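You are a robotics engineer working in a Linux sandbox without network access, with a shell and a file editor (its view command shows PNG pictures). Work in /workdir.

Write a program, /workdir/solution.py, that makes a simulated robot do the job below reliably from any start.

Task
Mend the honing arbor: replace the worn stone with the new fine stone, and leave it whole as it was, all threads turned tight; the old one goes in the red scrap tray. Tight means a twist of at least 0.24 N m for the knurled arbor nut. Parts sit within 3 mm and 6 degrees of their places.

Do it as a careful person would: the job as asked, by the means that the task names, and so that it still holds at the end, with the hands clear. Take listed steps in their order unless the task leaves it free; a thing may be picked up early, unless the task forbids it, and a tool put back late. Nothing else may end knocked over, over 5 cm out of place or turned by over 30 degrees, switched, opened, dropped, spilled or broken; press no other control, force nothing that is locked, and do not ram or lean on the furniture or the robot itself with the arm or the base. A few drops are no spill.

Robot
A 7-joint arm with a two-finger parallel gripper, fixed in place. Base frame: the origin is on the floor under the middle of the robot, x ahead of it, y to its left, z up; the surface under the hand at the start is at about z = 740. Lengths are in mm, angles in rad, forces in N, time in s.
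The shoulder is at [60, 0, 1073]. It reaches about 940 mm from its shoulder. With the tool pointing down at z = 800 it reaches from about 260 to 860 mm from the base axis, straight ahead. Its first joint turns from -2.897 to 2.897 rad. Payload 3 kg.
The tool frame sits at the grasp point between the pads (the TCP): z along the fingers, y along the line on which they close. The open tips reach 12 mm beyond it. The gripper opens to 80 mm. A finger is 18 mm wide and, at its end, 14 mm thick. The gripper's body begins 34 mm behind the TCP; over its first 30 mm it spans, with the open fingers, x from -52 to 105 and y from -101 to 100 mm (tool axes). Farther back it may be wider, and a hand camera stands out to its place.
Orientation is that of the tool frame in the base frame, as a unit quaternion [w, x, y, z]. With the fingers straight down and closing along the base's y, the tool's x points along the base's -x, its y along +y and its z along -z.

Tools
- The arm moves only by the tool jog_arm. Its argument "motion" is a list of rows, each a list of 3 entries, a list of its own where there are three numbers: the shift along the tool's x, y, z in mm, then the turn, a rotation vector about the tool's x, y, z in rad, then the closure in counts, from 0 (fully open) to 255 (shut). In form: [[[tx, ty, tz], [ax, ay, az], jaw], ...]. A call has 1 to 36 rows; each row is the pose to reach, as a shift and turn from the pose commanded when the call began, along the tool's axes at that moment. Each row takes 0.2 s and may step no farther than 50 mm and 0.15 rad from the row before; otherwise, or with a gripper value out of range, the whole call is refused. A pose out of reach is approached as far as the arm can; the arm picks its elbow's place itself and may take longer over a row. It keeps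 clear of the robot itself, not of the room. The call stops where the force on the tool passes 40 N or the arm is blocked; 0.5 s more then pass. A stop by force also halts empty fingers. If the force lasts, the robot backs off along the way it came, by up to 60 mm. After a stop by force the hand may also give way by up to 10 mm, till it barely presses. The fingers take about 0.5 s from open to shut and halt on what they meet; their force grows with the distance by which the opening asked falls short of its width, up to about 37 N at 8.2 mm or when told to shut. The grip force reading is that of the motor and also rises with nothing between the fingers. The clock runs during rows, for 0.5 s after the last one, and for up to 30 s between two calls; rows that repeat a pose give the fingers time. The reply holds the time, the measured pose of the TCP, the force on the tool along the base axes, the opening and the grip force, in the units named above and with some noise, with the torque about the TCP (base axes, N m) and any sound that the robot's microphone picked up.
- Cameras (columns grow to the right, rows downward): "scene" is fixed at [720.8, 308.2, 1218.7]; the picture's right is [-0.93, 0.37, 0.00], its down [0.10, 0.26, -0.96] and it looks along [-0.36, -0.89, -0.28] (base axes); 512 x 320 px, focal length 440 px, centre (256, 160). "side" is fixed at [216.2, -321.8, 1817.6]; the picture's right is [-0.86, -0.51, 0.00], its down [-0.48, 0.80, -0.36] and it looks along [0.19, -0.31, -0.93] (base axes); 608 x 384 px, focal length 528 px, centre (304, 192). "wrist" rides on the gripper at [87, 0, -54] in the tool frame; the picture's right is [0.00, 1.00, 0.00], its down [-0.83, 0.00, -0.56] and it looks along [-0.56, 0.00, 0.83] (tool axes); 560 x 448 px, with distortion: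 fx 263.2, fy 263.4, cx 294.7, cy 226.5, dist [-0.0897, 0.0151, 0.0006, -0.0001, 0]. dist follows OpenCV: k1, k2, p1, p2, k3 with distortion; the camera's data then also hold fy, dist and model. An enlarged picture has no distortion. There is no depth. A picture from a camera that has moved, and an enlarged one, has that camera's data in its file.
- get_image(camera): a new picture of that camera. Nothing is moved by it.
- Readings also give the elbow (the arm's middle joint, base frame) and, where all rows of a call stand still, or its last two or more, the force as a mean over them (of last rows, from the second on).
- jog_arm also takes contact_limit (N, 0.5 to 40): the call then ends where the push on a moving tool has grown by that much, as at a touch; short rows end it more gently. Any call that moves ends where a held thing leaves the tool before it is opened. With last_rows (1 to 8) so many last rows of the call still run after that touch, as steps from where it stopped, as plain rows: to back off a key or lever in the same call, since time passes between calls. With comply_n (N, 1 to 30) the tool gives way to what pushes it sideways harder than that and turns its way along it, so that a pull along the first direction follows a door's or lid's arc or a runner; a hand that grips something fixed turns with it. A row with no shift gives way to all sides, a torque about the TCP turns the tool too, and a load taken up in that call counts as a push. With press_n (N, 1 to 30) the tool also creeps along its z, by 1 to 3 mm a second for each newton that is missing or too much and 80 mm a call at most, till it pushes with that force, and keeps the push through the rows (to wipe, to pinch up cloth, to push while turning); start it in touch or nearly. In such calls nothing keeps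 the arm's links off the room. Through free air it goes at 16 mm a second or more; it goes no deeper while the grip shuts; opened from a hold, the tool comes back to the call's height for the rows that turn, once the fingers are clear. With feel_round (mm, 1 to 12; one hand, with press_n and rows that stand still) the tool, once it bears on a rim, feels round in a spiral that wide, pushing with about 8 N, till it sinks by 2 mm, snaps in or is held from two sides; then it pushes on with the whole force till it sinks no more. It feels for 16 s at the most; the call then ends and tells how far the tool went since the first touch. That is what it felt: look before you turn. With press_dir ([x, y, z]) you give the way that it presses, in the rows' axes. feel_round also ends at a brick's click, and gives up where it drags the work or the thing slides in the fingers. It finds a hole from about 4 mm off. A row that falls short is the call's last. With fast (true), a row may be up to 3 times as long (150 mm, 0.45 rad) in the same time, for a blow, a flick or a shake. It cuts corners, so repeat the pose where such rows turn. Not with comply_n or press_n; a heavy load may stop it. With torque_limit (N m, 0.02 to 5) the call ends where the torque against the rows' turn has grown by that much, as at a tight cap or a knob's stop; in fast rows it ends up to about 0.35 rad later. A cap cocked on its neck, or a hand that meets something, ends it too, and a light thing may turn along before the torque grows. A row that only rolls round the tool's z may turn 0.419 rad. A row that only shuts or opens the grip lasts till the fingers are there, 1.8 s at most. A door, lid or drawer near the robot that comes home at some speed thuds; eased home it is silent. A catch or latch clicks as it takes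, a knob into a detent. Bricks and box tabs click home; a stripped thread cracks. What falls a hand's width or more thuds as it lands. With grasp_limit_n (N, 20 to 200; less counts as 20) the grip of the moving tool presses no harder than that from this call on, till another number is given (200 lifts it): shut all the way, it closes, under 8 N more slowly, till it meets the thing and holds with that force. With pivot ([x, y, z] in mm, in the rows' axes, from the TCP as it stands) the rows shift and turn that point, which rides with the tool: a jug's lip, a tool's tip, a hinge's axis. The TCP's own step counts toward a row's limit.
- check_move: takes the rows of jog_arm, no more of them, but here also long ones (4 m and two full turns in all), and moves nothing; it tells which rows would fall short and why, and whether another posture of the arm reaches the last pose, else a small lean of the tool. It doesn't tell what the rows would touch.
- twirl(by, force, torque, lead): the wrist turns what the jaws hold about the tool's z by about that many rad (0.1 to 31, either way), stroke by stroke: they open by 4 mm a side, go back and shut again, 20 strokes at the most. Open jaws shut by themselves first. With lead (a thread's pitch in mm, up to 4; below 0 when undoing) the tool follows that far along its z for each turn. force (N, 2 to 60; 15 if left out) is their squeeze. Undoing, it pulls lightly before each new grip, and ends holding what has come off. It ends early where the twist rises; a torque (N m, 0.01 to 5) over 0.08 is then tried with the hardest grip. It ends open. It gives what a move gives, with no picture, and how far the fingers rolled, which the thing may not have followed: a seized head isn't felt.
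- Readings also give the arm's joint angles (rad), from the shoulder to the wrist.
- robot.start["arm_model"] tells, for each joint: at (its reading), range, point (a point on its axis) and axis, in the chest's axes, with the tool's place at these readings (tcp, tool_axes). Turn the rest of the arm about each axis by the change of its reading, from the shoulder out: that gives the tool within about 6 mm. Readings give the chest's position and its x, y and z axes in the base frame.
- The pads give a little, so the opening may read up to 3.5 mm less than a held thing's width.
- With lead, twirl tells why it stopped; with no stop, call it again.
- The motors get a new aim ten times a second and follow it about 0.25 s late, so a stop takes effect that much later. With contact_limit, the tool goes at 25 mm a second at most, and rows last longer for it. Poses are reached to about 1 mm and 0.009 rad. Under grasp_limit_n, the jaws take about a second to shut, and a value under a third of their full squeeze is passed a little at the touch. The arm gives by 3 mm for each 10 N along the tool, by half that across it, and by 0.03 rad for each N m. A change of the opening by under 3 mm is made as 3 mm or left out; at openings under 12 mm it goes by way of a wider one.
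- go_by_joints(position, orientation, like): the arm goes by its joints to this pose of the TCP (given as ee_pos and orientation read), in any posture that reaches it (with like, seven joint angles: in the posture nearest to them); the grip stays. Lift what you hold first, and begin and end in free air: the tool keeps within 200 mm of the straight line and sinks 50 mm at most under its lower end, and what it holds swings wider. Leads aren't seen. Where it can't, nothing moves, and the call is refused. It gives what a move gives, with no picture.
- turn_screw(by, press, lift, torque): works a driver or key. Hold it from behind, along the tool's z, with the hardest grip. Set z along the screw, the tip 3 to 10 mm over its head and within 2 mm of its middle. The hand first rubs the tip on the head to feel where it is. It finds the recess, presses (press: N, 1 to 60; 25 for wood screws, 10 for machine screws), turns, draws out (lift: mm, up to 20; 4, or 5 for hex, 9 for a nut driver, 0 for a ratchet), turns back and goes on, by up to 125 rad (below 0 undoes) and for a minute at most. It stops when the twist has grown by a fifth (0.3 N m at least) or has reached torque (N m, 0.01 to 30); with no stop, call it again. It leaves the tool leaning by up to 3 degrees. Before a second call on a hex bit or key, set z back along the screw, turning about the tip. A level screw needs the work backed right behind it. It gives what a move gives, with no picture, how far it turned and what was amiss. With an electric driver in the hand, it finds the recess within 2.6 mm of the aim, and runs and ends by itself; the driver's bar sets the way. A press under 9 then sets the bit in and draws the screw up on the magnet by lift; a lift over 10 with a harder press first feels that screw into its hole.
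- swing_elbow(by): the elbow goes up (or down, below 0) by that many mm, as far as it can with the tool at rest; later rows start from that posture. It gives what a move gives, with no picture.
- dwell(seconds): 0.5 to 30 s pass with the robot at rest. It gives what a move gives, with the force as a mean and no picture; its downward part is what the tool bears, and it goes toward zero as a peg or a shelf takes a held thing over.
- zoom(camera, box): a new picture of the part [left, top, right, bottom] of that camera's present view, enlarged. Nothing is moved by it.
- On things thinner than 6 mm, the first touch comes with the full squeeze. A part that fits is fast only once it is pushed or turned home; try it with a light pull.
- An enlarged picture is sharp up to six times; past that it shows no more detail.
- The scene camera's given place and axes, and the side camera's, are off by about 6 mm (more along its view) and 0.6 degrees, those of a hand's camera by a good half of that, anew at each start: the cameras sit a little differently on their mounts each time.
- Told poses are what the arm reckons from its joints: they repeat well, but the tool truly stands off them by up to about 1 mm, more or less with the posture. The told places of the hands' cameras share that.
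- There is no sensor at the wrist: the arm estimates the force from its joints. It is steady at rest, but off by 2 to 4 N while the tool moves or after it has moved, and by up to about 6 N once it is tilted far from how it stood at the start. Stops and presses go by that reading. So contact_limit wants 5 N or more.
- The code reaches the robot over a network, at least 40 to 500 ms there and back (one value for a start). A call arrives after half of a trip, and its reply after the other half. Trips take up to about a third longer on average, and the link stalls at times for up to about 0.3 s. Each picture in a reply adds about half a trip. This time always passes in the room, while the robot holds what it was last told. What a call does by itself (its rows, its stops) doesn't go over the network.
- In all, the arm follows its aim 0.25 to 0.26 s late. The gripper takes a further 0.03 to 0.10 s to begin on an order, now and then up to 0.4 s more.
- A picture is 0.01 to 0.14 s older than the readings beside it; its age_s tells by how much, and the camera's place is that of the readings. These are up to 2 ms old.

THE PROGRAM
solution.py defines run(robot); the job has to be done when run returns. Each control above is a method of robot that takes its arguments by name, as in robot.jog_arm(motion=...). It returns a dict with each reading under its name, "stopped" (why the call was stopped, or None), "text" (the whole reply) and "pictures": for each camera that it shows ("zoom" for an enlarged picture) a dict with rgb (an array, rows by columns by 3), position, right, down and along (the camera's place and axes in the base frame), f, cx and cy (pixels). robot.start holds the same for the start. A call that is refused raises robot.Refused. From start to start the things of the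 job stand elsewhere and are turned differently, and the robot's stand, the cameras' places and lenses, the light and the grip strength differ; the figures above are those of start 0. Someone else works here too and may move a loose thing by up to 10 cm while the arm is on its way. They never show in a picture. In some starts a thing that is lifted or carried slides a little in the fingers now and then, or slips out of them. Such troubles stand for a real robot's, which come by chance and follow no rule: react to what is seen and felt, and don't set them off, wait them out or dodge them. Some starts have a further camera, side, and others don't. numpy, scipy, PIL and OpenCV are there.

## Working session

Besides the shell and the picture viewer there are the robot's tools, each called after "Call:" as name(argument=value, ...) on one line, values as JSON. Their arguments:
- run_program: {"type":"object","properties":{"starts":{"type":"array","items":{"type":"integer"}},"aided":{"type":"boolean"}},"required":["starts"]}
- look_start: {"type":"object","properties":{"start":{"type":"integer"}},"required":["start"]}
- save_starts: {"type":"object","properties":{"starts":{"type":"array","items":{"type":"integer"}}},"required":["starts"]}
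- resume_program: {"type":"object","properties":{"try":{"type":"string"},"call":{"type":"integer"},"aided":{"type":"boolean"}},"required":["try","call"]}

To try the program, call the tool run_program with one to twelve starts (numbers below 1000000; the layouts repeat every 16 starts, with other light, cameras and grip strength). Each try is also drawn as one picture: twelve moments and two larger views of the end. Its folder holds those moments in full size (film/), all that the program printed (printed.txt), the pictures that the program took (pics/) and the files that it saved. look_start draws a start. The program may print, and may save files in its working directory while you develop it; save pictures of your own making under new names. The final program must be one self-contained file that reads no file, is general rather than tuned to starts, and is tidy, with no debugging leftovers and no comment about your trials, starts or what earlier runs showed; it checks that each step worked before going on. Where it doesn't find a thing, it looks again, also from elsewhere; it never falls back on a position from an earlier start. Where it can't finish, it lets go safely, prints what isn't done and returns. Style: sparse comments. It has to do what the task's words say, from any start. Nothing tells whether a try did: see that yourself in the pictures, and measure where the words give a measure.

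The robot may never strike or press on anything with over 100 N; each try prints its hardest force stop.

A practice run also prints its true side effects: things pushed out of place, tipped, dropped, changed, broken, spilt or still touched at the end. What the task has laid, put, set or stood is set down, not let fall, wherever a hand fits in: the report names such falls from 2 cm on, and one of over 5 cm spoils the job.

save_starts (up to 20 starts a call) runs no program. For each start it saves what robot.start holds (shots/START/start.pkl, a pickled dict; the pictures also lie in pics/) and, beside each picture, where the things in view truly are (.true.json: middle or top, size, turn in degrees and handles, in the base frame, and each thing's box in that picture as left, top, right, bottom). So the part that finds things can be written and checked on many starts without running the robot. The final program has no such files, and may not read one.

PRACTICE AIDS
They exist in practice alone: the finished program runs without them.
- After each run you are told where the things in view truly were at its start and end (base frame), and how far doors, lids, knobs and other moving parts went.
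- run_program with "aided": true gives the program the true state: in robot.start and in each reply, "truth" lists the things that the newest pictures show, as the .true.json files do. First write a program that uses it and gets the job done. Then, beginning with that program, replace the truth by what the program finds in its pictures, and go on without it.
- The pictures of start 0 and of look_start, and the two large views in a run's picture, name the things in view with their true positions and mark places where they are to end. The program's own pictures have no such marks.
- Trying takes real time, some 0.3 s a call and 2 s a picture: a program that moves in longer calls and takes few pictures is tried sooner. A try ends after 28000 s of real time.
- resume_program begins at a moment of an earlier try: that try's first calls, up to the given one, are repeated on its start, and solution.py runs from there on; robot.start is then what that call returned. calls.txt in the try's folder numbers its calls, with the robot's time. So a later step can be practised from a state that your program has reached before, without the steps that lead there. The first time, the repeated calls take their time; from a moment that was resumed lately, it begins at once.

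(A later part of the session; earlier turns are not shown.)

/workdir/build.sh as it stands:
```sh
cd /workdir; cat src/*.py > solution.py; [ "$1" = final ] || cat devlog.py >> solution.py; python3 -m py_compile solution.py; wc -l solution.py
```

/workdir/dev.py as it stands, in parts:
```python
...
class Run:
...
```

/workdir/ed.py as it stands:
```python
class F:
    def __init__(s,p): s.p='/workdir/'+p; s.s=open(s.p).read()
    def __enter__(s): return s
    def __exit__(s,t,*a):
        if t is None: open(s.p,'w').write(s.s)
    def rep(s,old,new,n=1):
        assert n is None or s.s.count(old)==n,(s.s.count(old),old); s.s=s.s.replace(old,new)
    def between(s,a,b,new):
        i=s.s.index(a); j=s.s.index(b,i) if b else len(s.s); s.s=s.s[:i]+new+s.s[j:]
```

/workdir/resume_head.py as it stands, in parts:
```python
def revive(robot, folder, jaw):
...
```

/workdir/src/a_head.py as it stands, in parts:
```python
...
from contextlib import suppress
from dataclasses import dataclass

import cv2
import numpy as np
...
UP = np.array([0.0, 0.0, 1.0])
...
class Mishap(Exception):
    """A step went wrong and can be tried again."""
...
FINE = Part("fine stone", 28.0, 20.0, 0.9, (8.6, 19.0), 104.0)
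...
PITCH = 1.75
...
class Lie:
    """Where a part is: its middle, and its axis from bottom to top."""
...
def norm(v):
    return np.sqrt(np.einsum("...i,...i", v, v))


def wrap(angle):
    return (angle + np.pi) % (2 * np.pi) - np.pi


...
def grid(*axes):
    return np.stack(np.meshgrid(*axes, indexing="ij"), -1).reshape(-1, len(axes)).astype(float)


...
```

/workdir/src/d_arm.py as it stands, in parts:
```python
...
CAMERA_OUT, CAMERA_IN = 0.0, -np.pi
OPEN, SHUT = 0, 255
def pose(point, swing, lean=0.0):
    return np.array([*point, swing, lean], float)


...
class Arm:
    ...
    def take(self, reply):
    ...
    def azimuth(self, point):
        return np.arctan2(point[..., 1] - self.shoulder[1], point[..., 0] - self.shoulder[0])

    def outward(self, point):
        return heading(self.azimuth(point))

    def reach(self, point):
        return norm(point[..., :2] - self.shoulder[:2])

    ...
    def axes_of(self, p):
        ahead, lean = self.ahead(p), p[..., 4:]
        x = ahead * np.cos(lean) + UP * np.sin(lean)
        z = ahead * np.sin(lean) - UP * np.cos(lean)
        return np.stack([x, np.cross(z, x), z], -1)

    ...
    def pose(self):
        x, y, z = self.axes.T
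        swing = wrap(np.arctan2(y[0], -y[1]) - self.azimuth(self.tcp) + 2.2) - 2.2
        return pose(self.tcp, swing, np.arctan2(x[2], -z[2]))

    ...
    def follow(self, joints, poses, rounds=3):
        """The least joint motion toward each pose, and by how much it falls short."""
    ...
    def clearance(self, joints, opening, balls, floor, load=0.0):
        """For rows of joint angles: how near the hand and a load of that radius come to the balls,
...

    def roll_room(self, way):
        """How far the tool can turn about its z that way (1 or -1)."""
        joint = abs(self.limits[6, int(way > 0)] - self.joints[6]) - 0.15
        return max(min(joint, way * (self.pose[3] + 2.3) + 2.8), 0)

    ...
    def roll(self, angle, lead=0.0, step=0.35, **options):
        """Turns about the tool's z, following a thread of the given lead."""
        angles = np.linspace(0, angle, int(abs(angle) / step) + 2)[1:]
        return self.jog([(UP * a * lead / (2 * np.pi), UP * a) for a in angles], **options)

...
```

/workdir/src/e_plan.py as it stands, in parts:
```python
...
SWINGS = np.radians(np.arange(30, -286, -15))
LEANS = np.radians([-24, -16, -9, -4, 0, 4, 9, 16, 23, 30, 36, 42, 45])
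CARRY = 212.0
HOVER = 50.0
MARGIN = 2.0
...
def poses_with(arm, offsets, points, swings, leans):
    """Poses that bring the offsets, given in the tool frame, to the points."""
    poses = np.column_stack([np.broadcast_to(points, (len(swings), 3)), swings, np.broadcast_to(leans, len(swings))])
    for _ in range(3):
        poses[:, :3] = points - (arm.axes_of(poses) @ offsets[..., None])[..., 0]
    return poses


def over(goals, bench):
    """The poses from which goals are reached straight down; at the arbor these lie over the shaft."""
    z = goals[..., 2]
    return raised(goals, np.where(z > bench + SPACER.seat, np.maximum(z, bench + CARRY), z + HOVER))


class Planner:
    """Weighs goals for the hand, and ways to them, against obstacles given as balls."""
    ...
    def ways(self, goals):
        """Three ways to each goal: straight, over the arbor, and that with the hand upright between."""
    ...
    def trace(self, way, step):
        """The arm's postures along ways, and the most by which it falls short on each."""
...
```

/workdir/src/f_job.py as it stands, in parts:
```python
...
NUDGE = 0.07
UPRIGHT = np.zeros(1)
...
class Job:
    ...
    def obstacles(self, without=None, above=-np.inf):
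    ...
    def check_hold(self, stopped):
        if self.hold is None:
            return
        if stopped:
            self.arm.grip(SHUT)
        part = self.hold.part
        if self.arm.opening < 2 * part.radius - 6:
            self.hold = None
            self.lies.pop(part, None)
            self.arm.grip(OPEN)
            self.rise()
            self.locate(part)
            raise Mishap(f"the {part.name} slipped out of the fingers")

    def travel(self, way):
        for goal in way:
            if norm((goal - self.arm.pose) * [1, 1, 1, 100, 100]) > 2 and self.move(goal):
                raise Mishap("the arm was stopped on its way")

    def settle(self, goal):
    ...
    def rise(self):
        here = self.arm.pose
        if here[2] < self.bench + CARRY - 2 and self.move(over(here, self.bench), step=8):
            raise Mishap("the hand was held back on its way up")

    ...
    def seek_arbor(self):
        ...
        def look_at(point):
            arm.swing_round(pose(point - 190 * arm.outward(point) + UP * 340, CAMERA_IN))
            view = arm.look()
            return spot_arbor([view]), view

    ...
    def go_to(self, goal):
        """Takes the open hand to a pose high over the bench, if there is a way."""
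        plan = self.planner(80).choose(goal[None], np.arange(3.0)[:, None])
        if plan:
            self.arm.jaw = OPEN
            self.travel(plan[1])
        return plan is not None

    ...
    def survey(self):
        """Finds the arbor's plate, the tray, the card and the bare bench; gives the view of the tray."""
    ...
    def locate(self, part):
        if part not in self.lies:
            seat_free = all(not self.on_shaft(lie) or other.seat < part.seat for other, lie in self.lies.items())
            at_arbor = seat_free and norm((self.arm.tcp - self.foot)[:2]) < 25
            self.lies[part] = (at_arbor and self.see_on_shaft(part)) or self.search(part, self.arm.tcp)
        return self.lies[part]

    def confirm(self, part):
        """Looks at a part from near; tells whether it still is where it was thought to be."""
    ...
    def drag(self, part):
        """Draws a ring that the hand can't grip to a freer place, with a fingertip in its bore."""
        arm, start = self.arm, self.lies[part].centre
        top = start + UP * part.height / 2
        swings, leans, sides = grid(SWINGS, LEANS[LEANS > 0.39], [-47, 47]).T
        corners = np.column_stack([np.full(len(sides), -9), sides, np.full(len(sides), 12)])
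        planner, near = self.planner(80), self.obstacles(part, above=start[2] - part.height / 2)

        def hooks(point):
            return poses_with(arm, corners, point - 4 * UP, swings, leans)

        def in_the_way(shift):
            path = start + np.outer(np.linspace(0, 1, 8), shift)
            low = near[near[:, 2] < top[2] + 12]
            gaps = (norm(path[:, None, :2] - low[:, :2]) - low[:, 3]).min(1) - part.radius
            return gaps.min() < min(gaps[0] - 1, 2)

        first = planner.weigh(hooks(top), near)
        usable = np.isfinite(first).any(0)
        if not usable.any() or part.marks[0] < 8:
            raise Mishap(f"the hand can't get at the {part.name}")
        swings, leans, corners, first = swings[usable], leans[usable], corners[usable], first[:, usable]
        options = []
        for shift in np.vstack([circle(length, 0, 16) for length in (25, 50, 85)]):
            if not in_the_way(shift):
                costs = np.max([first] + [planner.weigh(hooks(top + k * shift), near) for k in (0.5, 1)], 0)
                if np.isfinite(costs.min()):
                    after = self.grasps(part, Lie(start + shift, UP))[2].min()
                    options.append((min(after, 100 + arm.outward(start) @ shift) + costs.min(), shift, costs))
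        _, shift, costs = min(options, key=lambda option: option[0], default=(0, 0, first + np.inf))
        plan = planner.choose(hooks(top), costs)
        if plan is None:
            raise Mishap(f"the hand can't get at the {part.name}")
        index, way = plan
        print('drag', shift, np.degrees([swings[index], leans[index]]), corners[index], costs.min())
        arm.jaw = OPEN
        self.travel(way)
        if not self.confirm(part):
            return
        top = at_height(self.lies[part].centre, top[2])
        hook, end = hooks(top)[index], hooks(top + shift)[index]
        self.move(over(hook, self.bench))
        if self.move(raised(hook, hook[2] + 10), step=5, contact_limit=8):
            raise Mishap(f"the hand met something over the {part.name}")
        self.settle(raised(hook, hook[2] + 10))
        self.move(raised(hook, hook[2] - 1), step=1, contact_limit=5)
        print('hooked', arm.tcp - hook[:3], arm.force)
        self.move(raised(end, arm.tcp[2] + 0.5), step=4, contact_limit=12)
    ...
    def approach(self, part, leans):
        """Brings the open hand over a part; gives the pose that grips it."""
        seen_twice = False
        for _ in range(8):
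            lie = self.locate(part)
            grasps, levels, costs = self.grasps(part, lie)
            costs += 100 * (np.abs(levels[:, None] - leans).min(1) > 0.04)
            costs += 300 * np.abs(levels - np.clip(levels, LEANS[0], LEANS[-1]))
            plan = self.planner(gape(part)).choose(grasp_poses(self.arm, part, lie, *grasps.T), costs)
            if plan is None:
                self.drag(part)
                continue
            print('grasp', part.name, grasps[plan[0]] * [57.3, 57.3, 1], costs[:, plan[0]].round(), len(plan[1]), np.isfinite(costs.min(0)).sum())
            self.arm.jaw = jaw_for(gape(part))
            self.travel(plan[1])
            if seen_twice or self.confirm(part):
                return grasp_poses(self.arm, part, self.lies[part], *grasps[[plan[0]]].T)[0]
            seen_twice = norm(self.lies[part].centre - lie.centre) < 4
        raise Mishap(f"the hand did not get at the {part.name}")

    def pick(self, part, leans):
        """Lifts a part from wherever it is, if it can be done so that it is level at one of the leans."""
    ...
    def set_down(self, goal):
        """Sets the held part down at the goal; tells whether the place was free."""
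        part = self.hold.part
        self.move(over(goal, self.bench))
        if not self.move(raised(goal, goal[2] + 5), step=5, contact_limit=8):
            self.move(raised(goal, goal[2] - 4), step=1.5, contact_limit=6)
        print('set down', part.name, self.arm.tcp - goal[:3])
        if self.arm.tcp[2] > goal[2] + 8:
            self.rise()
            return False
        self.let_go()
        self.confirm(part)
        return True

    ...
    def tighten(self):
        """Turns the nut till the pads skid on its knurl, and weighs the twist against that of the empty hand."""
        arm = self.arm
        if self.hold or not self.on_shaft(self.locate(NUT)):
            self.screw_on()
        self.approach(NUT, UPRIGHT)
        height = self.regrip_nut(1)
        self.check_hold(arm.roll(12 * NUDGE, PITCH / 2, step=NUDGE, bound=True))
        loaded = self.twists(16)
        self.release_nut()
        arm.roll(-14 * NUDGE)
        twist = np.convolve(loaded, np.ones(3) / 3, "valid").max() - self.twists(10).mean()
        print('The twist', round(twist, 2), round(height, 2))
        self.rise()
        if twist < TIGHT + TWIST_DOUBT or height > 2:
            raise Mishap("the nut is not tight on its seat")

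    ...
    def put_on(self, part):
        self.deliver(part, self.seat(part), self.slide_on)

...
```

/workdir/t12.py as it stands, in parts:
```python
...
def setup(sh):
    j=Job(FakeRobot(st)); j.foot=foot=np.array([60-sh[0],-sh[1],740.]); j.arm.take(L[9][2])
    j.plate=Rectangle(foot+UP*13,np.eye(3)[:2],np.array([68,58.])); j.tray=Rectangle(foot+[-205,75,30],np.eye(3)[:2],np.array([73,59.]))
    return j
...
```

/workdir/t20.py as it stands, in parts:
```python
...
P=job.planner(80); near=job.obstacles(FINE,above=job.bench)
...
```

```bash
cd /workdir && cat > /tmp/e.py <<'E'
import sys; sys.path.insert(0,'/workdir')
from ed import F
with F('src/d_arm.py') as f:
    f.rep("""        swing = wrap(np.arctan2(y[0], -y[1]) - self.azimuth(self.tcp) + 2.2) - 2.2
""","""        about = CAMERA_IN - self.joints[6]
        swing = wrap(np.arctan2(y[0], -y[1]) - self.azimuth(self.tcp) - about) + about
""")
with F('src/e_plan.py') as f:
    f.rep("""CARRY = 212.0
""","""HOOK_SWINGS = np.radians(np.arange(30, -321, -5))
HOOK_LEANS = np.radians([-30, -23, 23, 30, 37, 44, 51, 58])
CARRY = 212.0
""")
with F('src/f_job.py') as f:
    f.rep("""grid(SWINGS, LEANS[LEANS > 0.39], [-47, 47]).T""","""grid(HOOK_SWINGS, HOOK_LEANS, [-47, 47]).T""")
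    f.rep("""np.column_stack([np.full(len(sides), -9), sides,""","""np.column_stack([-9 * np.sign(leans), sides,""")
    f.rep("""        usable = np.isfinite(first).any(0)
        if not usable.any() or part.marks[0] < 8:""","""        usable = np.argsort(first.min(0))[:60]
        if np.isinf(first.min()) or part.marks[0] < 8:""")
    f.rep("""        self.check_hold(arm.roll(12 * NUDGE, PITCH / 2, step=NUDGE, bound=True))
""","""        self.check_hold(arm.roll(arm.roll_room(1) - 16 * NUDGE, PITCH / 3, step=2 * NUDGE, bound=True))
""")
E
python3 /tmp/e.py && sh build.sh
```

```text
1593 solution.py
```

Call:
run_program(starts=[14,2], aided=true)

```text
start 14: the program ran to its end; ended at 664 s after 427 calls; force stops 0; side effects: none; picture: runs/027_start14/film.png
truly, at the start (base frame, mm): wheel flange middle [636.0, 424.0, 805.0], turned -45.0 degrees; coarse stone middle [636.0, 424.0, 820.0], turned -45.0 degrees; brass spacer ring middle [636.0, 424.0, 837.0], turned -45.0 degrees; fine stone middle [823.0, 451.0, 750.0], turned 117.0 degrees; wheel flange middle [636.0, 424.0, 869.0], turned -45.0 degrees; clamping sleeve middle [636.0, 424.0, 883.0], turned -45.0 degrees; knurled arbor nut middle [636.0, 424.0, 900.0], turned -45.0 degrees; worn stone middle [636.0, 424.0, 854.0], turned -45.0 degrees; red scrap tray inside top [544.0, 622.0, 744.0], turned -45.0 degrees
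truly, at the end (base frame, mm): wheel flange middle [636.0, 424.0, 805.0], turned -47.0 degrees; coarse stone middle [636.0, 424.0, 820.0], turned -47.0 degrees; brass spacer ring middle [636.0, 424.0, 837.0], turned -48.0 degrees; fine stone middle [637.0, 424.0, 854.0], turned 116.0 degrees; wheel flange middle [636.0, 424.0, 869.0], turned -44.0 degrees; clamping sleeve middle [637.0, 424.0, 883.0], turned -40.0 degrees; knurled arbor nut middle [636.0, 424.0, 900.0], turned 34.0 degrees; worn stone middle [544.0, 623.0, 754.0], turned -105.0 degrees; red scrap tray inside top [544.0, 622.0, 744.0], turned -45.0 degrees; scrap tray middle [544.0, 622.0, 755.0], turned -45.0 degrees; leaflet middle [897.0, 677.0, 873.0], turned -37.0 degrees
[124] Trying again, since the sleeve slipped out of the fingers.
[422] The twist 0.51 0.59
[427] Done.

start 2: the program ran to its end; ended at 747 s after 451 calls; force stops 0; side effects: none; picture: runs/027_start2/film.png
truly, at the start (base frame, mm): wheel flange middle [495.0, 566.0, 805.0], turned -45.0 degrees; coarse stone middle [495.0, 566.0, 820.0], turned -45.0 degrees; brass spacer ring middle [495.0, 566.0, 837.0], turned -45.0 degrees; fine stone middle [594.0, 648.0, 750.0], turned 111.0 degrees; wheel flange middle [495.0, 566.0, 869.0], turned -45.0 degrees; clamping sleeve middle [495.0, 566.0, 883.0], turned -45.0 degrees; knurled arbor nut middle [495.0, 566.0, 900.0], turned -45.0 degrees; worn stone middle [495.0, 566.0, 854.0], turned -45.0 degrees; red scrap tray inside top [403.0, 764.0, 744.0], turned -45.0 degrees
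truly, at the end (base frame, mm): wheel flange middle [495.0, 566.0, 805.0], turned -47.0 degrees; coarse stone middle [495.0, 566.0, 820.0], turned -47.0 degrees; brass spacer ring middle [495.0, 566.0, 837.0], turned -48.0 degrees; fine stone middle [495.0, 566.0, 854.0], turned 84.0 degrees; wheel flange middle [495.0, 566.0, 869.0], turned -20.0 degrees; clamping sleeve middle [495.0, 566.0, 883.0], turned -50.0 degrees; knurled arbor nut middle [495.0, 566.0, 900.0], turned -2.0 degrees; worn stone middle [404.0, 765.0, 754.0], turned 130.0 degrees; red scrap tray inside top [403.0, 764.0, 744.0], turned -45.0 degrees; scrap tray middle [403.0, 764.0, 755.0], turned -45.0 degrees; leaflet middle [782.0, 754.0, 873.0], turned -34.0 degrees
[446] The twist 0.47 0.23
[451] Done.
```

```bash
cd /workdir && grep -n -A32 "deliver fine" runs/027_start14/notes.txt | cut -c1-170 | head -50; tail -8 runs/027_start14/notes.txt;  grep -n -A14 "deliver fine" runs/027_start2/notes.txt | cut -c1-170; tail -5 runs/027_start2/notes.txt
```

```text
65:[218|322] deliver fine stone [36. 42. 45.]
66-[218|322] drag [-32.53 -78.53   0.  ] [-15.  44.] [ -9. -47.  12.] -8.609105778199826
67-[221|355] loose? fine stone [823.81 450.84 751.11]  0.69 True
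68-[225|362] hooked [ 0.52 -0.17 -0.19] [-1.4  0.3  1.8]
69-[226|367] dragged [-0.07 -0.48  0.01] [-0.1  0.7  3.7]
70-[229|370] loose? fine stone [792.21 372.74 751.08]  0.74 True
71-[229|370] grasp fine stone [30. 36.  0.] [-10.  -7.  -4.] 1 73
72-[232|374] loose? fine stone [792.18 372.56 751.04]  0.65 True
73-[235|379] gripped fine stone 55.6 [-0.16 -0.01  0.38]
74-[238|382] hold fine stone [-1.9  -0.12  6.84] moved [-0.24 -0.12 -0.32] 0.0 0.72
75-[238|382] carry (array([636.71, 424.15, 845.25]), array([30.  , 36.34]), array([1., 2., 3.]), 3)
76-[242|387] hold fine stone [-1.79 -0.13  6.82] moved [ 0.1  -0.13 -0.02] -0.5 0.73
77-[246|393] entered fine stone [ 0.23 -0.01 -8.92] [-2.2  0.3 -1.5]
78-[248|396] slid fine stone [ 0.33 -0.01 40.88] [-2.2  0.  -1.6]
79-[249|400] slid fine stone [ 0.63 -0.31 -0.32] [-2.7 -3.3  4.9]
80-[253|406] on shaft? fine stone [ 0.14  0.27 -0.25] 0.65
81-[253|406] deliver flange [-24. -16.  -9.  -4.   0.   4.   9.  16.  23.  30.  36.  42.  45.]
82-[253|406] grasp flange [30.  0.  0.] [-22. -21. -20.] 1 526
83-[256|411] loose? flange [474.64 387.21 746.24]  0.06 True
84-[256|411] loose? flange [479.79 357.18 762.23] [ 0.55  0.83 -0.  ] 0.06 True
85-[261|419] loose? flange [507.42 455.51 746.36]  0.67 True
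86-[261|419] grasp flange [-105.01    0.      0.  ] [-18. -17. -16.] 1 273
87-[264|425] loose? flange [506.95 455.2  746.24]  0.75 True
88-[267|430] gripped flange 41.0 [-0.45  0.   -0.34]
89-[270|433] hold flange [ 0.16 -0.1   8.25] moved [-0.15 -0.1   0.19] -0.2 0.83
90-[270|433] carry (array([636.71, 424.15, 865.25]), array([-105.  ,   -0.72]), array([-2., -1., -0.]), 3)
91-[274|438] hold flange [ 0.39 -0.12 14.21] moved [ 0.23 -0.12  5.96] 0.8 0.82
92-[277|443] entered flange [-0.35  0.46 -9.66] [-2.2 -1.1 -0.1]
93-[278|447] slid flange [ 0.05 -0.24  0.24] [-1.4 -1.7  4.3]
94-[282|452] on shaft? flange [0.1  0.01 0.37] 0.65
95-[282|452] deliver sleeve [-24. -16.  -9.  -4.   0.   4.   9.  16.  23.  30.  36.  42.  45.]
96-[282|452] grasp sleeve [-105.01    0.      0.  ] [-23. -22. -21.] 1 515
97-[285|457] loose? sleeve [687.84 249.73 749.88]  0.72 True
[384|613] grasp nut [15.  0.  0.] [-19. -18. -17.] 1 22
[387|615] on shaft? nut [ 0.01 -0.29  0.65] 0.76
[391|619] on shaft? nut [ 0.03 -0.39  0.59] 0.73
[410|642] twist [0.15 0.37 0.54 0.54 0.55 0.5  0.27 0.34 0.75 0.51 0.55 0.4  0.26 0.53 0.65 0.54]
[422|652] twist [0.1  0.12 0.11 0.1  0.03 0.01 0.09 0.13 0.14 0.12]
[422|652] The twist 0.51 0.59
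[427|664] scrapped? [-0.41  0.22] 0.0
[427|664] Done.
61:[217|358] deliver fine stone [36. 42. 45.]
62-[217|358] drag [ 60.1 -60.1   0. ] [-5. 30.] [ -9. -47.  12.] -7.445463806868988
63-[220|386] loose? fine stone [594.29 648.12 749.8 ]  0.63 True
64-[226|396] hooked [0.26 0.34 0.62] [1.7 0.7 2.3]
65-[227|401] dragged [ 0.64 -0.38  0.42] [-0.7  1.   2.9]
66-[230|404] loose? fine stone [655.61 588.59 749.76]  0.63 True
67-[230|404] grasp fine stone [30. 36.  0.] [1. 3. 5.] 1 28
68-[233|408] loose? fine stone [655.31 588.77 749.93]  0.54 True
69-[236|414] gripped fine stone 55.4 [ 0.03  0.23 -0.11]
70-[239|417] hold fine stone [-1.84 -0.11  6.91] moved [-0.25 -0.11  0.33] -0.0 0.69
71-[239|417] carry None
72-[239|417] carry (array([695.24, 340.51, 739.95]), array([30.  , 35.88]), array([-22., -21., -20.]), 1)
73-[242|422] hold fine stone [-1.79 -0.07  6.92] moved [ 0.05 -0.07  0.01] -0.1 0.67
74-[246|430] set down fine stone [ 0.24  0.4  -0.21]
75-[250|434] loose? fine stone [695.52 341.07 749.81]  0.52 True
[434|722] twist [0.48 0.25 0.08 0.31 0.2  0.35 0.28 0.23 0.15 0.02 0.46 0.48 0.34 0.23 0.29 0.03]
[446|734] twist [ 0.07  0.16 -0.09 -0.13  0.02 -0.18 -0.13 -0.13  0.   -0.04]
[446|734] The twist 0.47 0.23
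[451|747] scrapped? [ 0.32 -0.06] 0.0
[451|747] Done.
```

View /workdir/runs/027_start14/film.png

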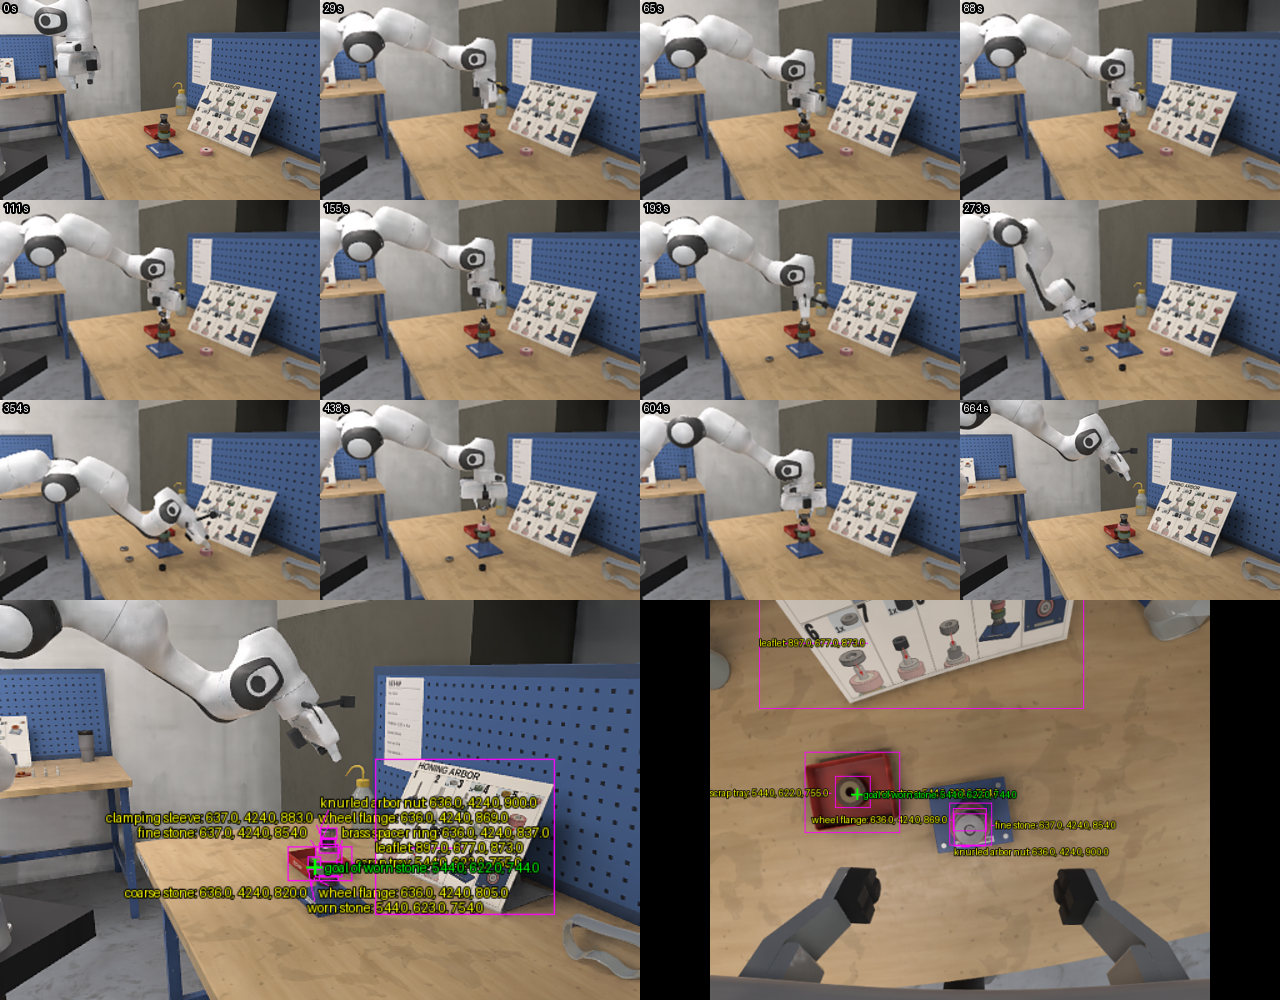

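```bash
cd /workdir && cat t13.py; python3 - <<'E'
from dev import *
for s,a in ((14,368),(2,392)):
    r=Run(27,s)
    for i,(n,kw,o) in list(enumerate(r.L))[a:]:
        t=[t for t in o.get('truth') or [] if t['name']=='knurled arbor nut']
        if t and n in('zoom','get_image'): print(s,i,n,o.get('time'),t[0]['centre'],t[0]['yaw'])
    print([ (k,v) for k,v in t[0].items()] if t else '')
E
```

```text
from dev import *
r=Run(int(sys.argv[1]),int(sys.argv[2]))
a=int(sys.argv[3]); b=int(sys.argv[4])
for i,(n,kw,o) in list(enumerate(r.L))[a:b]:
    T=o.get('truth') or []
    print(i,n[:4],o.get('time'),o.get('grip_width'),o.get('grip_force'),o.get('wrist_torque',[0,0,0])[2], round(np.degrees(o['joint angles'][6]),1) if 'joint angles' in o else None,[(t['name'][:7],t.get('yaw'),t['centre'][2]) for t in T if t['name'] in('knurled arbor nut','coarse stone')])
14 374 zoom None [636.0, 424.0, 902.0] 39.0
14 381 zoom None [636.0, 424.0, 901.0] 109.0
14 387 zoom None [636.0, 424.0, 901.0] 108.0
14 391 zoom None [636.0, 424.0, 901.0] 108.0
14 427 get_image None [636.0, 424.0, 900.0] 34.0
[('name', 'knurled arbor nut'), ('centre', [636.0, 424.0, 900.0]), ('size', [36.0, 36.0, 17.0]), ('yaw', 34.0), ('tilt', 0), ('foot_top_z', [892.0, 909.0])]
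2 398 zoom None [495.0, 566.0, 902.0] -18.0
2 405 zoom None [495.0, 566.0, 900.0] 53.0
2 411 zoom None [495.0, 566.0, 900.0] 53.0
2 415 zoom None [495.0, 566.0, 900.0] 53.0
2 451 get_image None [495.0, 566.0, 900.0] -2.0
[('name', 'knurled arbor nut'), ('centre', [495.0, 566.0, 900.0]), ('size', [36.0, 36.0, 17.0]), ('yaw', -2.0), ('tilt', 0), ('foot_top_z', [892.0, 909.0])]
```

```bash
cd /workdir && cat > t26.py <<'E'
from t12 import *
def postures(j):
    arm=j.arm; p=pose(j.foot-100*arm.outward(j.foot)+UP*340,0,0.4)
    out=[]
    for a in (-1.4,-0.7,0,0.7,1.4):
        q=np.array([[arm.azimuth(j.foot)-0.75*a,0.3,a,1.8,-0.3*a,0.6,-3.14]])
        q,s=arm.follow(q,p[None],20); out.append((q[0],s[0]))
    return p,out
def code(a):
    sh,x,y=a; j=setup(sh); arm=j.arm
    lie=Lie(j.foot+[x,y,10],UP); ob=j.obstacles(); P=Planner(arm,740,ob,76)
    if arm.reach(lie.centre)>895: return ' '*20
    p,qs=postures(j); res=[]
    s,l,h=grid(HOOK_SWINGS[::2],HOOK_LEANS,[-47,47]).T
    G=poses_with(arm,np.column_stack([-9*np.sign(l),h,12+0*h]),lie.centre+UP*6,s,l)
    for q,_ in qs:
        arm.joints=q; arm.tcp=p[:3]; arm.axes=arm.axes_of(p); b=-99
        for w in P.ways(over(G,740))[::2]:
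            post,worst=P.trace(w,60); J,short=arm.follow(post[-1],G,10); ok=(worst<3)&(short<.5)
            if ok.any(): b=max(b,arm.clearance(J[ok],80,ob[norm(ob[:,:2]-j.foot[:2])<110],740).max())
        res.append(b)
    return ''.join('%4d'%b for b in res)
if __name__=='__main__':
    print(*postures(setup((-107,-707)))[1],sep='\n')
    ys=range(165,100,-15)
    with Pool() as p:
      for sh,xs in [((-107,-707),range(-10,130,25)),((-57,-757),range(-25,105,25))]:
        R=np.array(p.map(code,[(sh,x,y) for y in ys for x in xs])).reshape(len(ys),-1)
        for k,y in enumerate(ys): print('%4d'%y,' |'.join(R[k]))
E
time OMP_NUM_THREADS=1 python3 t26.py
```

```text
(array([ 2.82,  0.17, -1.42,  2.14,  0.3 ,  0.59, -3.35]), np.float64(3.25962131218882e-13))
(array([ 2.11,  0.03, -0.69,  2.15,  0.04,  0.57, -3.17]), np.float64(3.6538611798605105e-13))
(array([ 1.42,  0.03,  0.  ,  2.15,  0.  ,  0.57, -3.14]), np.float64(2.9309158964905044e-13))
(array([ 0.73,  0.03,  0.69,  2.15, -0.04,  0.57, -3.11]), np.float64(4.701041783199771e-13))
(array([ 0.08,  0.13,  1.36,  2.14, -0.22,  0.58, -2.99]), np.float64(3.5610552755316806e-13))
 165   30  25   9  -2  -3 |  10   2  -7 -12 -13 | -10 -12 -12 -12 -12 | -12 -12 -12 -12 -12 |  -9  -9  -9  -3  -1 |                    
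 150   32  26  17   6   6 |  19  13  -1  -8  -8 |  -1  -7 -10  -7  -7 | -12 -12 -12  -4  -5 |  -6  -6  -6   0   8 |   9   9   9   9  14
 135   33  28  18  14  14 |  20  14   5   0   0 |   7   1  -8  -1   3 |  -8  -9  -7   3   4 |   2   2   2   9  14 |   4   4   4  22  23
 120   28  25  18  18  13 |  19  14   9   2   0 |   5   3  -2   2  10 |  20  20   2   9  18 |  24  24   2  20  21 |   2   2   2  23  30
 105   16  16  14   9   6 |  17  14   9   5   5 |   8   6   6   6  11 |  23  23  23  10  16 |  28  29   5  22  22 |  30  30  13  31  38
 165                      |                     |                     |                     |                     |                    
 150                      |                     |                     |                     |                     |                    
 135  -12   0   0   0   0 | -12  -9 -10 -12 -13 |                     |                     |                     |                    
 120    4   7  14   4   2 |  -2   2   2  -6  -9 |  -9  -6  -3  -3  -3 |  -8  -3   0   1   0 |  -8  -5   0  11  12 | -14  -7   5  15  17
 105    8  14  18   9   9 |   4   4   4   1  -1 |  -3  -4  -4   1   4 |  -6  -4   3   5   9 |   0   2   9  16  16 |   2   2  12  24  30
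real	0m43.227s
user	1m19.028s
sys	0m0.091s
```

```bash
cd /workdir && cat > /tmp/e.py <<'E'
import sys; sys.path.insert(0,'/workdir')
from ed import F
with F('src/d_arm.py') as f:
    f.rep("""    def roll_room(self, way):
""","""    def set_elbow(self, angle):
        \"\"\"Takes the elbow aside, to about that angle of the third joint; the tool stays.\"\"\"
        like = self.joints + (angle - self.joints[2]) * np.array([-0.75, 0, 1, 0, -0.3, 0, 0])
        like, _ = self.follow(like[None], self.pose[None], rounds=20)
        orientation = np.roll(Rotation.from_matrix(self.axes).as_quat(), 1)
        self.take(self.robot.go_by_joints(position=self.tcp.tolist(), orientation=orientation.tolist(),
                                          like=like[0].tolist()))
        self.aim = (self.tcp, self.axes)

    def roll_room(self, way):
""")
with F('src/f_job.py') as f:
    f.rep("""        \"\"\"Draws a ring that the hand can't grip to a freer place, with a fingertip in its bore.\"\"\"
""","""        \"\"\"Draws a ring to a freer place, with a fingertip in its bore; tells whether there was a way.\"\"\"
""")
    f.rep("""            raise Mishap(f"the hand can't get at the {part.name}")
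""","""            return False
""",2)
    f.rep("""        if not self.confirm(part):
            return
        top =""","""        if not self.confirm(part):
            return True
        top =""")
    f.rep("""        self.rise()
        self.confirm(part)

    def approach""","""        self.rise()
        self.confirm(part)
        return True

    def change_posture(self, elbow):
        if self.go_to(pose(self.foot - 100 * self.arm.outward(self.foot) + UP * LOOKOUT, CAMERA_OUT, 0.4)):
            self.arm.set_elbow(elbow)

    def approach""")
    f.rep("""        seen_twice = False
""","""        seen_twice, elbows = False, cycle([1.4, -1.4, 0])
""")
    f.rep("""                self.drag(part)
                continue
""","""                if not self.drag(part):
                    self.change_posture(next(elbows))
                continue
""")
    f.rep("UP * 340","UP * LOOKOUT",2)
with F('src/e_plan.py') as f:
    f.rep("""CARRY = 212.0
""","""LOOKOUT, CARRY = 340.0, 212.0  # heights of the hand over the bench
""")
with F('src/a_head.py') as f:
    f.rep("""from dataclasses import dataclass
""","""from dataclasses import dataclass
from itertools import cycle
""")
E
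python3 /tmp/e.py && cat > x.py <<'E'
def trial(robot):
    job = revive(robot, '027_start14', OPEN); arm = job.arm
    job.survey(); job.locate(FINE)
    for a in (-1.4, 1.4, 0):
        job.change_posture(a); print('posture', a, arm.joints, arm.pose)
    job.pick(FINE, UPRIGHT)
    print(arm.joints)
    job.put_on(FINE)
E
cat src/*.py resume_head.py x.py > solution.py; sed -n 215,222p runs/027_start14/calls.txt | cut -c1-100
```

```text
215 317.9 s zoom
216 320.7 s jog_arm
217 321.8 s dwell
218 321.9 s get_image
219 353.7 s jog_arm
220 354.8 s dwell
221 354.8 s zoom
222 355.8 s jog_arm
```

Call:
resume_program(try="027_start14", call=217, aided=true)

```text
start 14: the program ran to its end; ended at 472 s after 73 calls; force stops 0; side effects: none; picture: runs/028_start14/film.png
truly, at the start (base frame, mm): wheel flange middle [636.0, 424.0, 805.0], turned -45.0 degrees; coarse stone middle [636.0, 424.0, 820.0], turned -45.0 degrees; brass spacer ring middle [636.0, 424.0, 837.0], turned -45.0 degrees; fine stone middle [823.0, 451.0, 750.0], turned 117.0 degrees; wheel flange middle [636.0, 424.0, 869.0], turned -45.0 degrees; clamping sleeve middle [636.0, 424.0, 883.0], turned -45.0 degrees; knurled arbor nut middle [636.0, 424.0, 900.0], turned -45.0 degrees; worn stone middle [636.0, 424.0, 854.0], turned -45.0 degrees; red scrap tray inside top [544.0, 622.0, 744.0], turned -45.0 degrees
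truly, at the end (base frame, mm): wheel flange middle [636.0, 424.0, 805.0], turned -45.0 degrees; coarse stone middle [636.0, 424.0, 820.0], turned -45.0 degrees; brass spacer ring middle [636.0, 424.0, 837.0], turned -45.0 degrees; fine stone middle [637.0, 424.0, 854.0], turned 109.0 degrees; wheel flange middle [461.0, 375.0, 745.0], turned -24.0 degrees; clamping sleeve middle [687.0, 250.0, 749.0], turned -50.0 degrees; knurled arbor nut middle [535.0, 274.0, 748.0], turned 70.0 degrees; worn stone middle [544.0, 623.0, 754.0], turned -105.0 degrees; red scrap tray inside top [544.0, 622.0, 744.0], turned -45.0 degrees; scrap tray middle [544.0, 622.0, 755.0], turned -45.0 degrees; leaflet middle [897.0, 677.0, 873.0], turned -37.0 degrees
```

```bash
cd /workdir && cat runs/028_start14/notes.txt | cut -c1-200; cat runs/028_start14/printed.txt; sh build.sh
```

```text
[5|0] on shaft? fine stone [ 0.94  0.05 -6.97] 0.34
[9|0] loose? fine stone [823.46 450.37 751.21]  0.67 True
[11|0] posture -1.4 [ 2.06  0.22 -1.45  2.14  0.39  0.6  -3.4 ] [ 555.9  365.4 1079.9    0.     0.4]
[12|0] posture 1.4 [-0.73  0.15  1.39  2.14 -0.26  0.58 -2.96] [ 555.8  365.2 1079.8    0.     0.4]
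[13|0] posture 0 [ 0.26  0.03  0.37  2.15 -0.02  0.56 -3.13] [ 555.7   365.2  1079.3     0.01    0.4 ]
[13|0] drag [-32.53 -78.53   0.  ] [-300.   58.] [-9. 47. 12.] 12.855727012397967
[20|0] loose? fine stone [823.69 450.51 751.1 ]  0.63 True
[23|0] hooked [1.02 0.02 0.3 ] [-4.8 -1.3  2.1]
[24|0] dragged [-0.32 -0.1   0.6 ] [-0.7  0.1  2.6]
[27|0] loose? fine stone [790.28 372.76 751.07]  0.66 True
[27|0] grasp fine stone [-120.01  -24.      0.  ] [inf inf 87.] 5 60
[34|0] loose? fine stone [790.87 372.8  751.41]  0.78 True
[37|0] gripped fine stone 55.1 [0.43 0.13 0.58]
[40|0] hold fine stone [ 1.29 -0.14  6.81] moved [ 0.21 -0.14  0.07] -0.0 0.81
[40|0] [ 0.2   1.22  0.4   0.94  0.03  0.85 -1.22]
[40|0] deliver fine stone [36. 42. 45.]
[40|0] carry None
[40|0] carry (array([786.71, 274.15, 741.25]), array([-120.,  -24.]), array([-24., -23., -22.]), 1)
[43|0] hold fine stone [ 1.3  -0.13  6.76] moved [ 0.01 -0.13 -0.04] -0.3 0.8
[47|0] set down fine stone [-0.35  0.09 -0.15]
[51|0] loose? fine stone [786.37 274.28 751.36]  0.78 True
[51|0] grasp fine stone [-60.  36.   0.] [-16. -15. -14.] 1 377
[54|0] loose? fine stone [786.26 274.15 750.93]  0.7 True
[57|0] gripped fine stone 55.3 [-0.2   0.58  0.38]
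[60|0] hold fine stone [-1.94 -0.14  7.6 ] moved [-0.64 -0.14  0.18] 0.4 0.72
[60|0] carry (array([636.71, 424.15, 845.25]), array([-75.  ,  36.48]), array([0., 1., 2.]), 3)
[64|0] hold fine stone [-1.77 -0.08  7.53] moved [ 0.17 -0.08 -0.07] -0.3 0.72
[68|0] entered fine stone [ 0.15 -0.11 -9.38] [-2.1 -0.4 -0.7]
[69|0] slid fine stone [ 0.05  0.19 -0.58] [-3.  -1.1  5. ]
[73|0] on shaft? fine stone [0.51 0.09 1.23] 0.61
1609 solution.py
```

Call:
run_program(starts=[17,19,20,21,22,27], aided=true)

```text
start 17: the program ran to its end; ended at 782 s after 529 calls; force stops 0; side effects: none; picture: runs/029_start17/film.png
truly, at the start (base frame, mm): wheel flange middle [636.0, 424.0, 805.0], turned -45.0 degrees; coarse stone middle [636.0, 424.0, 820.0], turned -45.0 degrees; brass spacer ring middle [636.0, 424.0, 837.0], turned -45.0 degrees; fine stone middle [781.0, 376.0, 750.0], turned -109.0 degrees; wheel flange middle [636.0, 424.0, 869.0], turned -45.0 degrees; clamping sleeve middle [636.0, 424.0, 883.0], turned -45.0 degrees; knurled arbor nut middle [636.0, 424.0, 900.0], turned -45.0 degrees; worn stone middle [636.0, 424.0, 854.0], turned -45.0 degrees; red scrap tray inside top [544.0, 622.0, 744.0], turned -45.0 degrees
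truly, at the end (base frame, mm): wheel flange middle [636.0, 424.0, 805.0], turned -47.0 degrees; coarse stone middle [636.0, 424.0, 820.0], turned -47.0 degrees; brass spacer ring middle [636.0, 424.0, 837.0], turned -48.0 degrees; fine stone middle [637.0, 424.0, 854.0], turned -87.0 degrees; wheel flange middle [636.0, 424.0, 869.0], turned -48.0 degrees; clamping sleeve middle [636.0, 424.0, 883.0], turned -80.0 degrees; knurled arbor nut middle [636.0, 424.0, 900.0], turned 74.0 degrees; worn stone middle [546.0, 623.0, 754.0], turned 91.0 degrees; red scrap tray inside top [545.0, 621.0, 744.0], turned -45.0 degrees; scrap tray middle [545.0, 621.0, 755.0], turned -45.0 degrees; leaflet middle [819.0, 734.0, 873.0], turned -37.0 degrees
[144] Trying again, since the flange slipped out of the fingers.
[378] Trying again, since the nut does not run down its thread.
[524] The twist 0.5 0.39
[529] Done.

start 19: the program ran to its end; ended at 705 s after 422 calls; force stops 0; side effects: none; picture: runs/029_start19/film.png
truly, at the start (base frame, mm): wheel flange middle [636.0, 424.0, 805.0], turned -45.0 degrees; coarse stone middle [636.0, 424.0, 820.0], turned -45.0 degrees; brass spacer ring middle [636.0, 424.0, 837.0], turned -45.0 degrees; fine stone middle [504.0, 436.0, 750.0], turned -127.0 degrees; wheel flange middle [636.0, 424.0, 869.0], turned -45.0 degrees; clamping sleeve middle [636.0, 424.0, 883.0], turned -45.0 degrees; knurled arbor nut middle [636.0, 424.0, 900.0], turned -45.0 degrees; worn stone middle [636.0, 424.0, 854.0], turned -45.0 degrees; red scrap tray inside top [544.0, 622.0, 744.0], turned -45.0 degrees
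truly, at the end (base frame, mm): wheel flange middle [637.0, 424.0, 805.0], turned -47.0 degrees; coarse stone middle [637.0, 424.0, 820.0], turned -47.0 degrees; brass spacer ring middle [637.0, 424.0, 837.0], turned -48.0 degrees; fine stone middle [637.0, 424.0, 854.0], turned -137.0 degrees; wheel flange middle [636.0, 424.0, 869.0], turned 0.0 degrees; clamping sleeve middle [637.0, 424.0, 883.0], turned -49.0 degrees; knurled arbor nut middle [636.0, 424.0, 900.0], turned 62.0 degrees; worn stone middle [546.0, 623.0, 754.0], turned 166.0 degrees; red scrap tray inside top [544.0, 622.0, 744.0], turned -45.0 degrees; scrap tray middle [544.0, 622.0, 755.0], turned -45.0 degrees; leaflet middle [788.0, 760.0, 873.0], turned -58.0 degrees
[143] Trying again, since the flange slipped out of the fingers.
[254] Trying again, since the flange slipped out of the fingers.
[417] The twist 0.47 0.63
[422] Done.

start 20: the program ran to its end; ended at 607 s after 399 calls; force stops 0; side effects: none; picture: runs/029_start20/film.png
truly, at the start (base frame, mm): wheel flange middle [636.0, 495.0, 805.0], turned -45.0 degrees; coarse stone middle [636.0, 495.0, 820.0], turned -45.0 degrees; brass spacer ring middle [636.0, 495.0, 837.0], turned -45.0 degrees; fine stone middle [716.0, 373.0, 750.0], turned 100.0 degrees; wheel flange middle [636.0, 495.0, 869.0], turned -45.0 degrees; clamping sleeve middle [636.0, 495.0, 883.0], turned -45.0 degrees; knurled arbor nut middle [636.0, 495.0, 900.0], turned -45.0 degrees; worn stone middle [636.0, 495.0, 854.0], turned -45.0 degrees; red scrap tray inside top [544.0, 693.0, 744.0], turned -45.0 degrees
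truly, at the end (base frame, mm): wheel flange middle [636.0, 495.0, 805.0], turned -48.0 degrees; coarse stone middle [636.0, 495.0, 820.0], turned -48.0 degrees; brass spacer ring middle [636.0, 495.0, 837.0], turned -48.0 degrees; fine stone middle [637.0, 495.0, 854.0], turned 107.0 degrees; wheel flange middle [637.0, 495.0, 869.0], turned -110.0 degrees; clamping sleeve middle [636.0, 495.0, 883.0], turned -6.0 degrees; knurled arbor nut middle [636.0, 495.0, 900.0], turned 94.0 degrees; worn stone middle [537.0, 685.0, 754.0], turned -166.0 degrees; red scrap tray inside top [544.0, 693.0, 744.0], turned -45.0 degrees; scrap tray middle [544.0, 693.0, 755.0], turned -45.0 degrees; leaflet middle [795.0, 788.0, 873.0], turned -32.0 degrees
[392] The twist 0.49 0.17
[399] Done.

start 21: the program ran to its end; ended at 60 s after 53 calls; force stops 0; side effects: none; picture: runs/029_start21/film.png
truly, at the start (base frame, mm): wheel flange middle [200.0, 700.0, 805.0], turned 0.0 degrees; coarse stone middle [200.0, 700.0, 820.0], turned 0.0 degrees; brass spacer ring middle [200.0, 700.0, 837.0], turned 0.0 degrees; fine stone middle [336.0, 643.0, 750.0], turned -33.0 degrees; wheel flange middle [200.0, 700.0, 869.0], turned 0.0 degrees; clamping sleeve middle [200.0, 700.0, 883.0], turned 0.0 degrees; knurled arbor nut middle [200.0, 700.0, 900.0], turned 0.0 degrees; worn stone middle [200.0, 700.0, 854.0], turned 0.0 degrees; red scrap tray inside top [-5.0, 775.0, 744.0], turned 0.0 degrees
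truly, at the end (base frame, mm): wheel flange middle [200.0, 700.0, 805.0], turned 0.0 degrees; coarse stone middle [200.0, 700.0, 820.0], turned 0.0 degrees; brass spacer ring middle [200.0, 700.0, 837.0], turned 0.0 degrees; fine stone middle [336.0, 643.0, 750.0], turned -33.0 degrees; wheel flange middle [200.0, 700.0, 869.0], turned 0.0 degrees; clamping sleeve middle [200.0, 700.0, 883.0], turned 0.0 degrees; knurled arbor nut middle [200.0, 700.0, 900.0], turned 0.0 degrees; worn stone middle [200.0, 700.0, 854.0], turned 0.0 degrees; red scrap tray inside top [-5.0, 775.0, 744.0], turned 0.0 degrees
[23] Trying again, since the arm was stopped on its way.
[25] Trying again, since the hand was held back on its way up.
[27] Trying again, since the hand was held back on its way up.
[29] Trying again, since the hand was held back on its way up.
[31] Trying again, since the hand was held back on its way up.
[33] Trying again, since the hand was held back on its way up.
[35] Trying again, since the hand was held back on its way up.
[37] Stopped, since the hand was held back on its way up. Not done: look over the bench; find the fine stone; take off the nut; take off the sleeve; take off the flange; lay the worn stone in the scrap tray; put on the fine stone; put on the flange; put on the sleeve; screw on the nut; tighten the nut; see that the worn stone is still in the tray.
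[39] Trying again, since the hand was held back on its way up.
[41] Trying again, since the hand was held back on its way up.
[43] Trying again, since the hand was held back on its way up.
[45] Trying again, since the hand was held back on its way up.
[47] Trying again, since the hand was held back on its way up.
[49] Trying again, since the hand was held back on its way up.
[51] Trying again, since the hand was held back on its way up.

start 22: the program ran to its end; ended at 862 s after 559 calls; force stops 0; side effects: none; picture: runs/029_start22/film.png
truly, at the start (base frame, mm): wheel flange middle [495.0, 566.0, 805.0], turned -45.0 degrees; coarse stone middle [495.0, 566.0, 820.0], turned -45.0 degrees; brass spacer ring middle [495.0, 566.0, 837.0], turned -45.0 degrees; fine stone middle [495.0, 420.0, 750.0], turned 148.0 degrees; wheel flange middle [495.0, 566.0, 869.0], turned -45.0 degrees; clamping sleeve middle [495.0, 566.0, 883.0], turned -45.0 degrees; knurled arbor nut middle [495.0, 566.0, 900.0], turned -45.0 degrees; worn stone middle [495.0, 566.0, 854.0], turned -45.0 degrees; red scrap tray inside top [403.0, 764.0, 744.0], turned -45.0 degrees
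truly, at the end (base frame, mm): wheel flange middle [495.0, 566.0, 805.0], turned -47.0 degrees; coarse stone middle [495.0, 566.0, 820.0], turned -47.0 degrees; brass spacer ring middle [495.0, 566.0, 837.0], turned -47.0 degrees; fine stone middle [495.0, 566.0, 854.0], turned 79.0 degrees; wheel flange middle [495.0, 566.0, 869.0], turned -48.0 degrees; clamping sleeve middle [495.0, 566.0, 883.0], turned -20.0 degrees; knurled arbor nut middle [495.0, 566.0, 900.0], turned 172.0 degrees; worn stone middle [395.0, 755.0, 754.0], turned -62.0 degrees; red scrap tray inside top [403.0, 764.0, 744.0], turned -45.0 degrees; scrap tray middle [403.0, 764.0, 755.0], turned -45.0 degrees; leaflet middle [715.0, 788.0, 873.0], turned -56.0 degrees
[380] Trying again, since the nut does not run down its thread.
[554] The twist 0.44 0.58
[559] Done.

start 27: the program ran to its end; ended at 912 s after 540 calls; force stops 0; side effects: none; picture: runs/029_start27/film.png
truly, at the start (base frame, mm): wheel flange middle [354.0, -636.0, 805.0], turned -135.0 degrees; coarse stone middle [354.0, -636.0, 820.0], turned -135.0 degrees; brass spacer ring middle [354.0, -636.0, 837.0], turned -135.0 degrees; fine stone middle [238.0, -680.0, 750.0], turned -82.0 degrees; wheel flange middle [354.0, -636.0, 869.0], turned -135.0 degrees; clamping sleeve middle [354.0, -636.0, 883.0], turned -135.0 degrees; knurled arbor nut middle [354.0, -636.0, 900.0], turned -135.0 degrees; worn stone middle [354.0, -636.0, 854.0], turned -135.0 degrees; red scrap tray inside top [552.0, -544.0, 744.0], turned -135.0 degrees
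truly, at the end (base frame, mm): wheel flange middle [354.0, -636.0, 805.0], turned -137.0 degrees; coarse stone middle [354.0, -636.0, 820.0], turned -137.0 degrees; brass spacer ring middle [354.0, -636.0, 837.0], turned -138.0 degrees; fine stone middle [353.0, -636.0, 854.0], turned -76.0 degrees; wheel flange middle [353.0, -637.0, 869.0], turned -145.0 degrees; clamping sleeve middle [354.0, -636.0, 883.0], turned -169.0 degrees; knurled arbor nut middle [354.0, -636.0, 900.0], turned -36.0 degrees; worn stone middle [550.0, -546.0, 754.0], turned -177.0 degrees; red scrap tray inside top [552.0, -544.0, 744.0], turned -135.0 degrees; scrap tray middle [552.0, -544.0, 755.0], turned -135.0 degrees; leaflet middle [521.0, -963.0, 873.0], turned -127.0 degrees
[144] Trying again, since the flange slipped out of the fingers.
[226] Trying again, since the worn stone slipped out of the fingers.
[290] Trying again, since the worn stone slipped out of the fingers.
[535] The twist 0.51 0.52
[540] Done.
```

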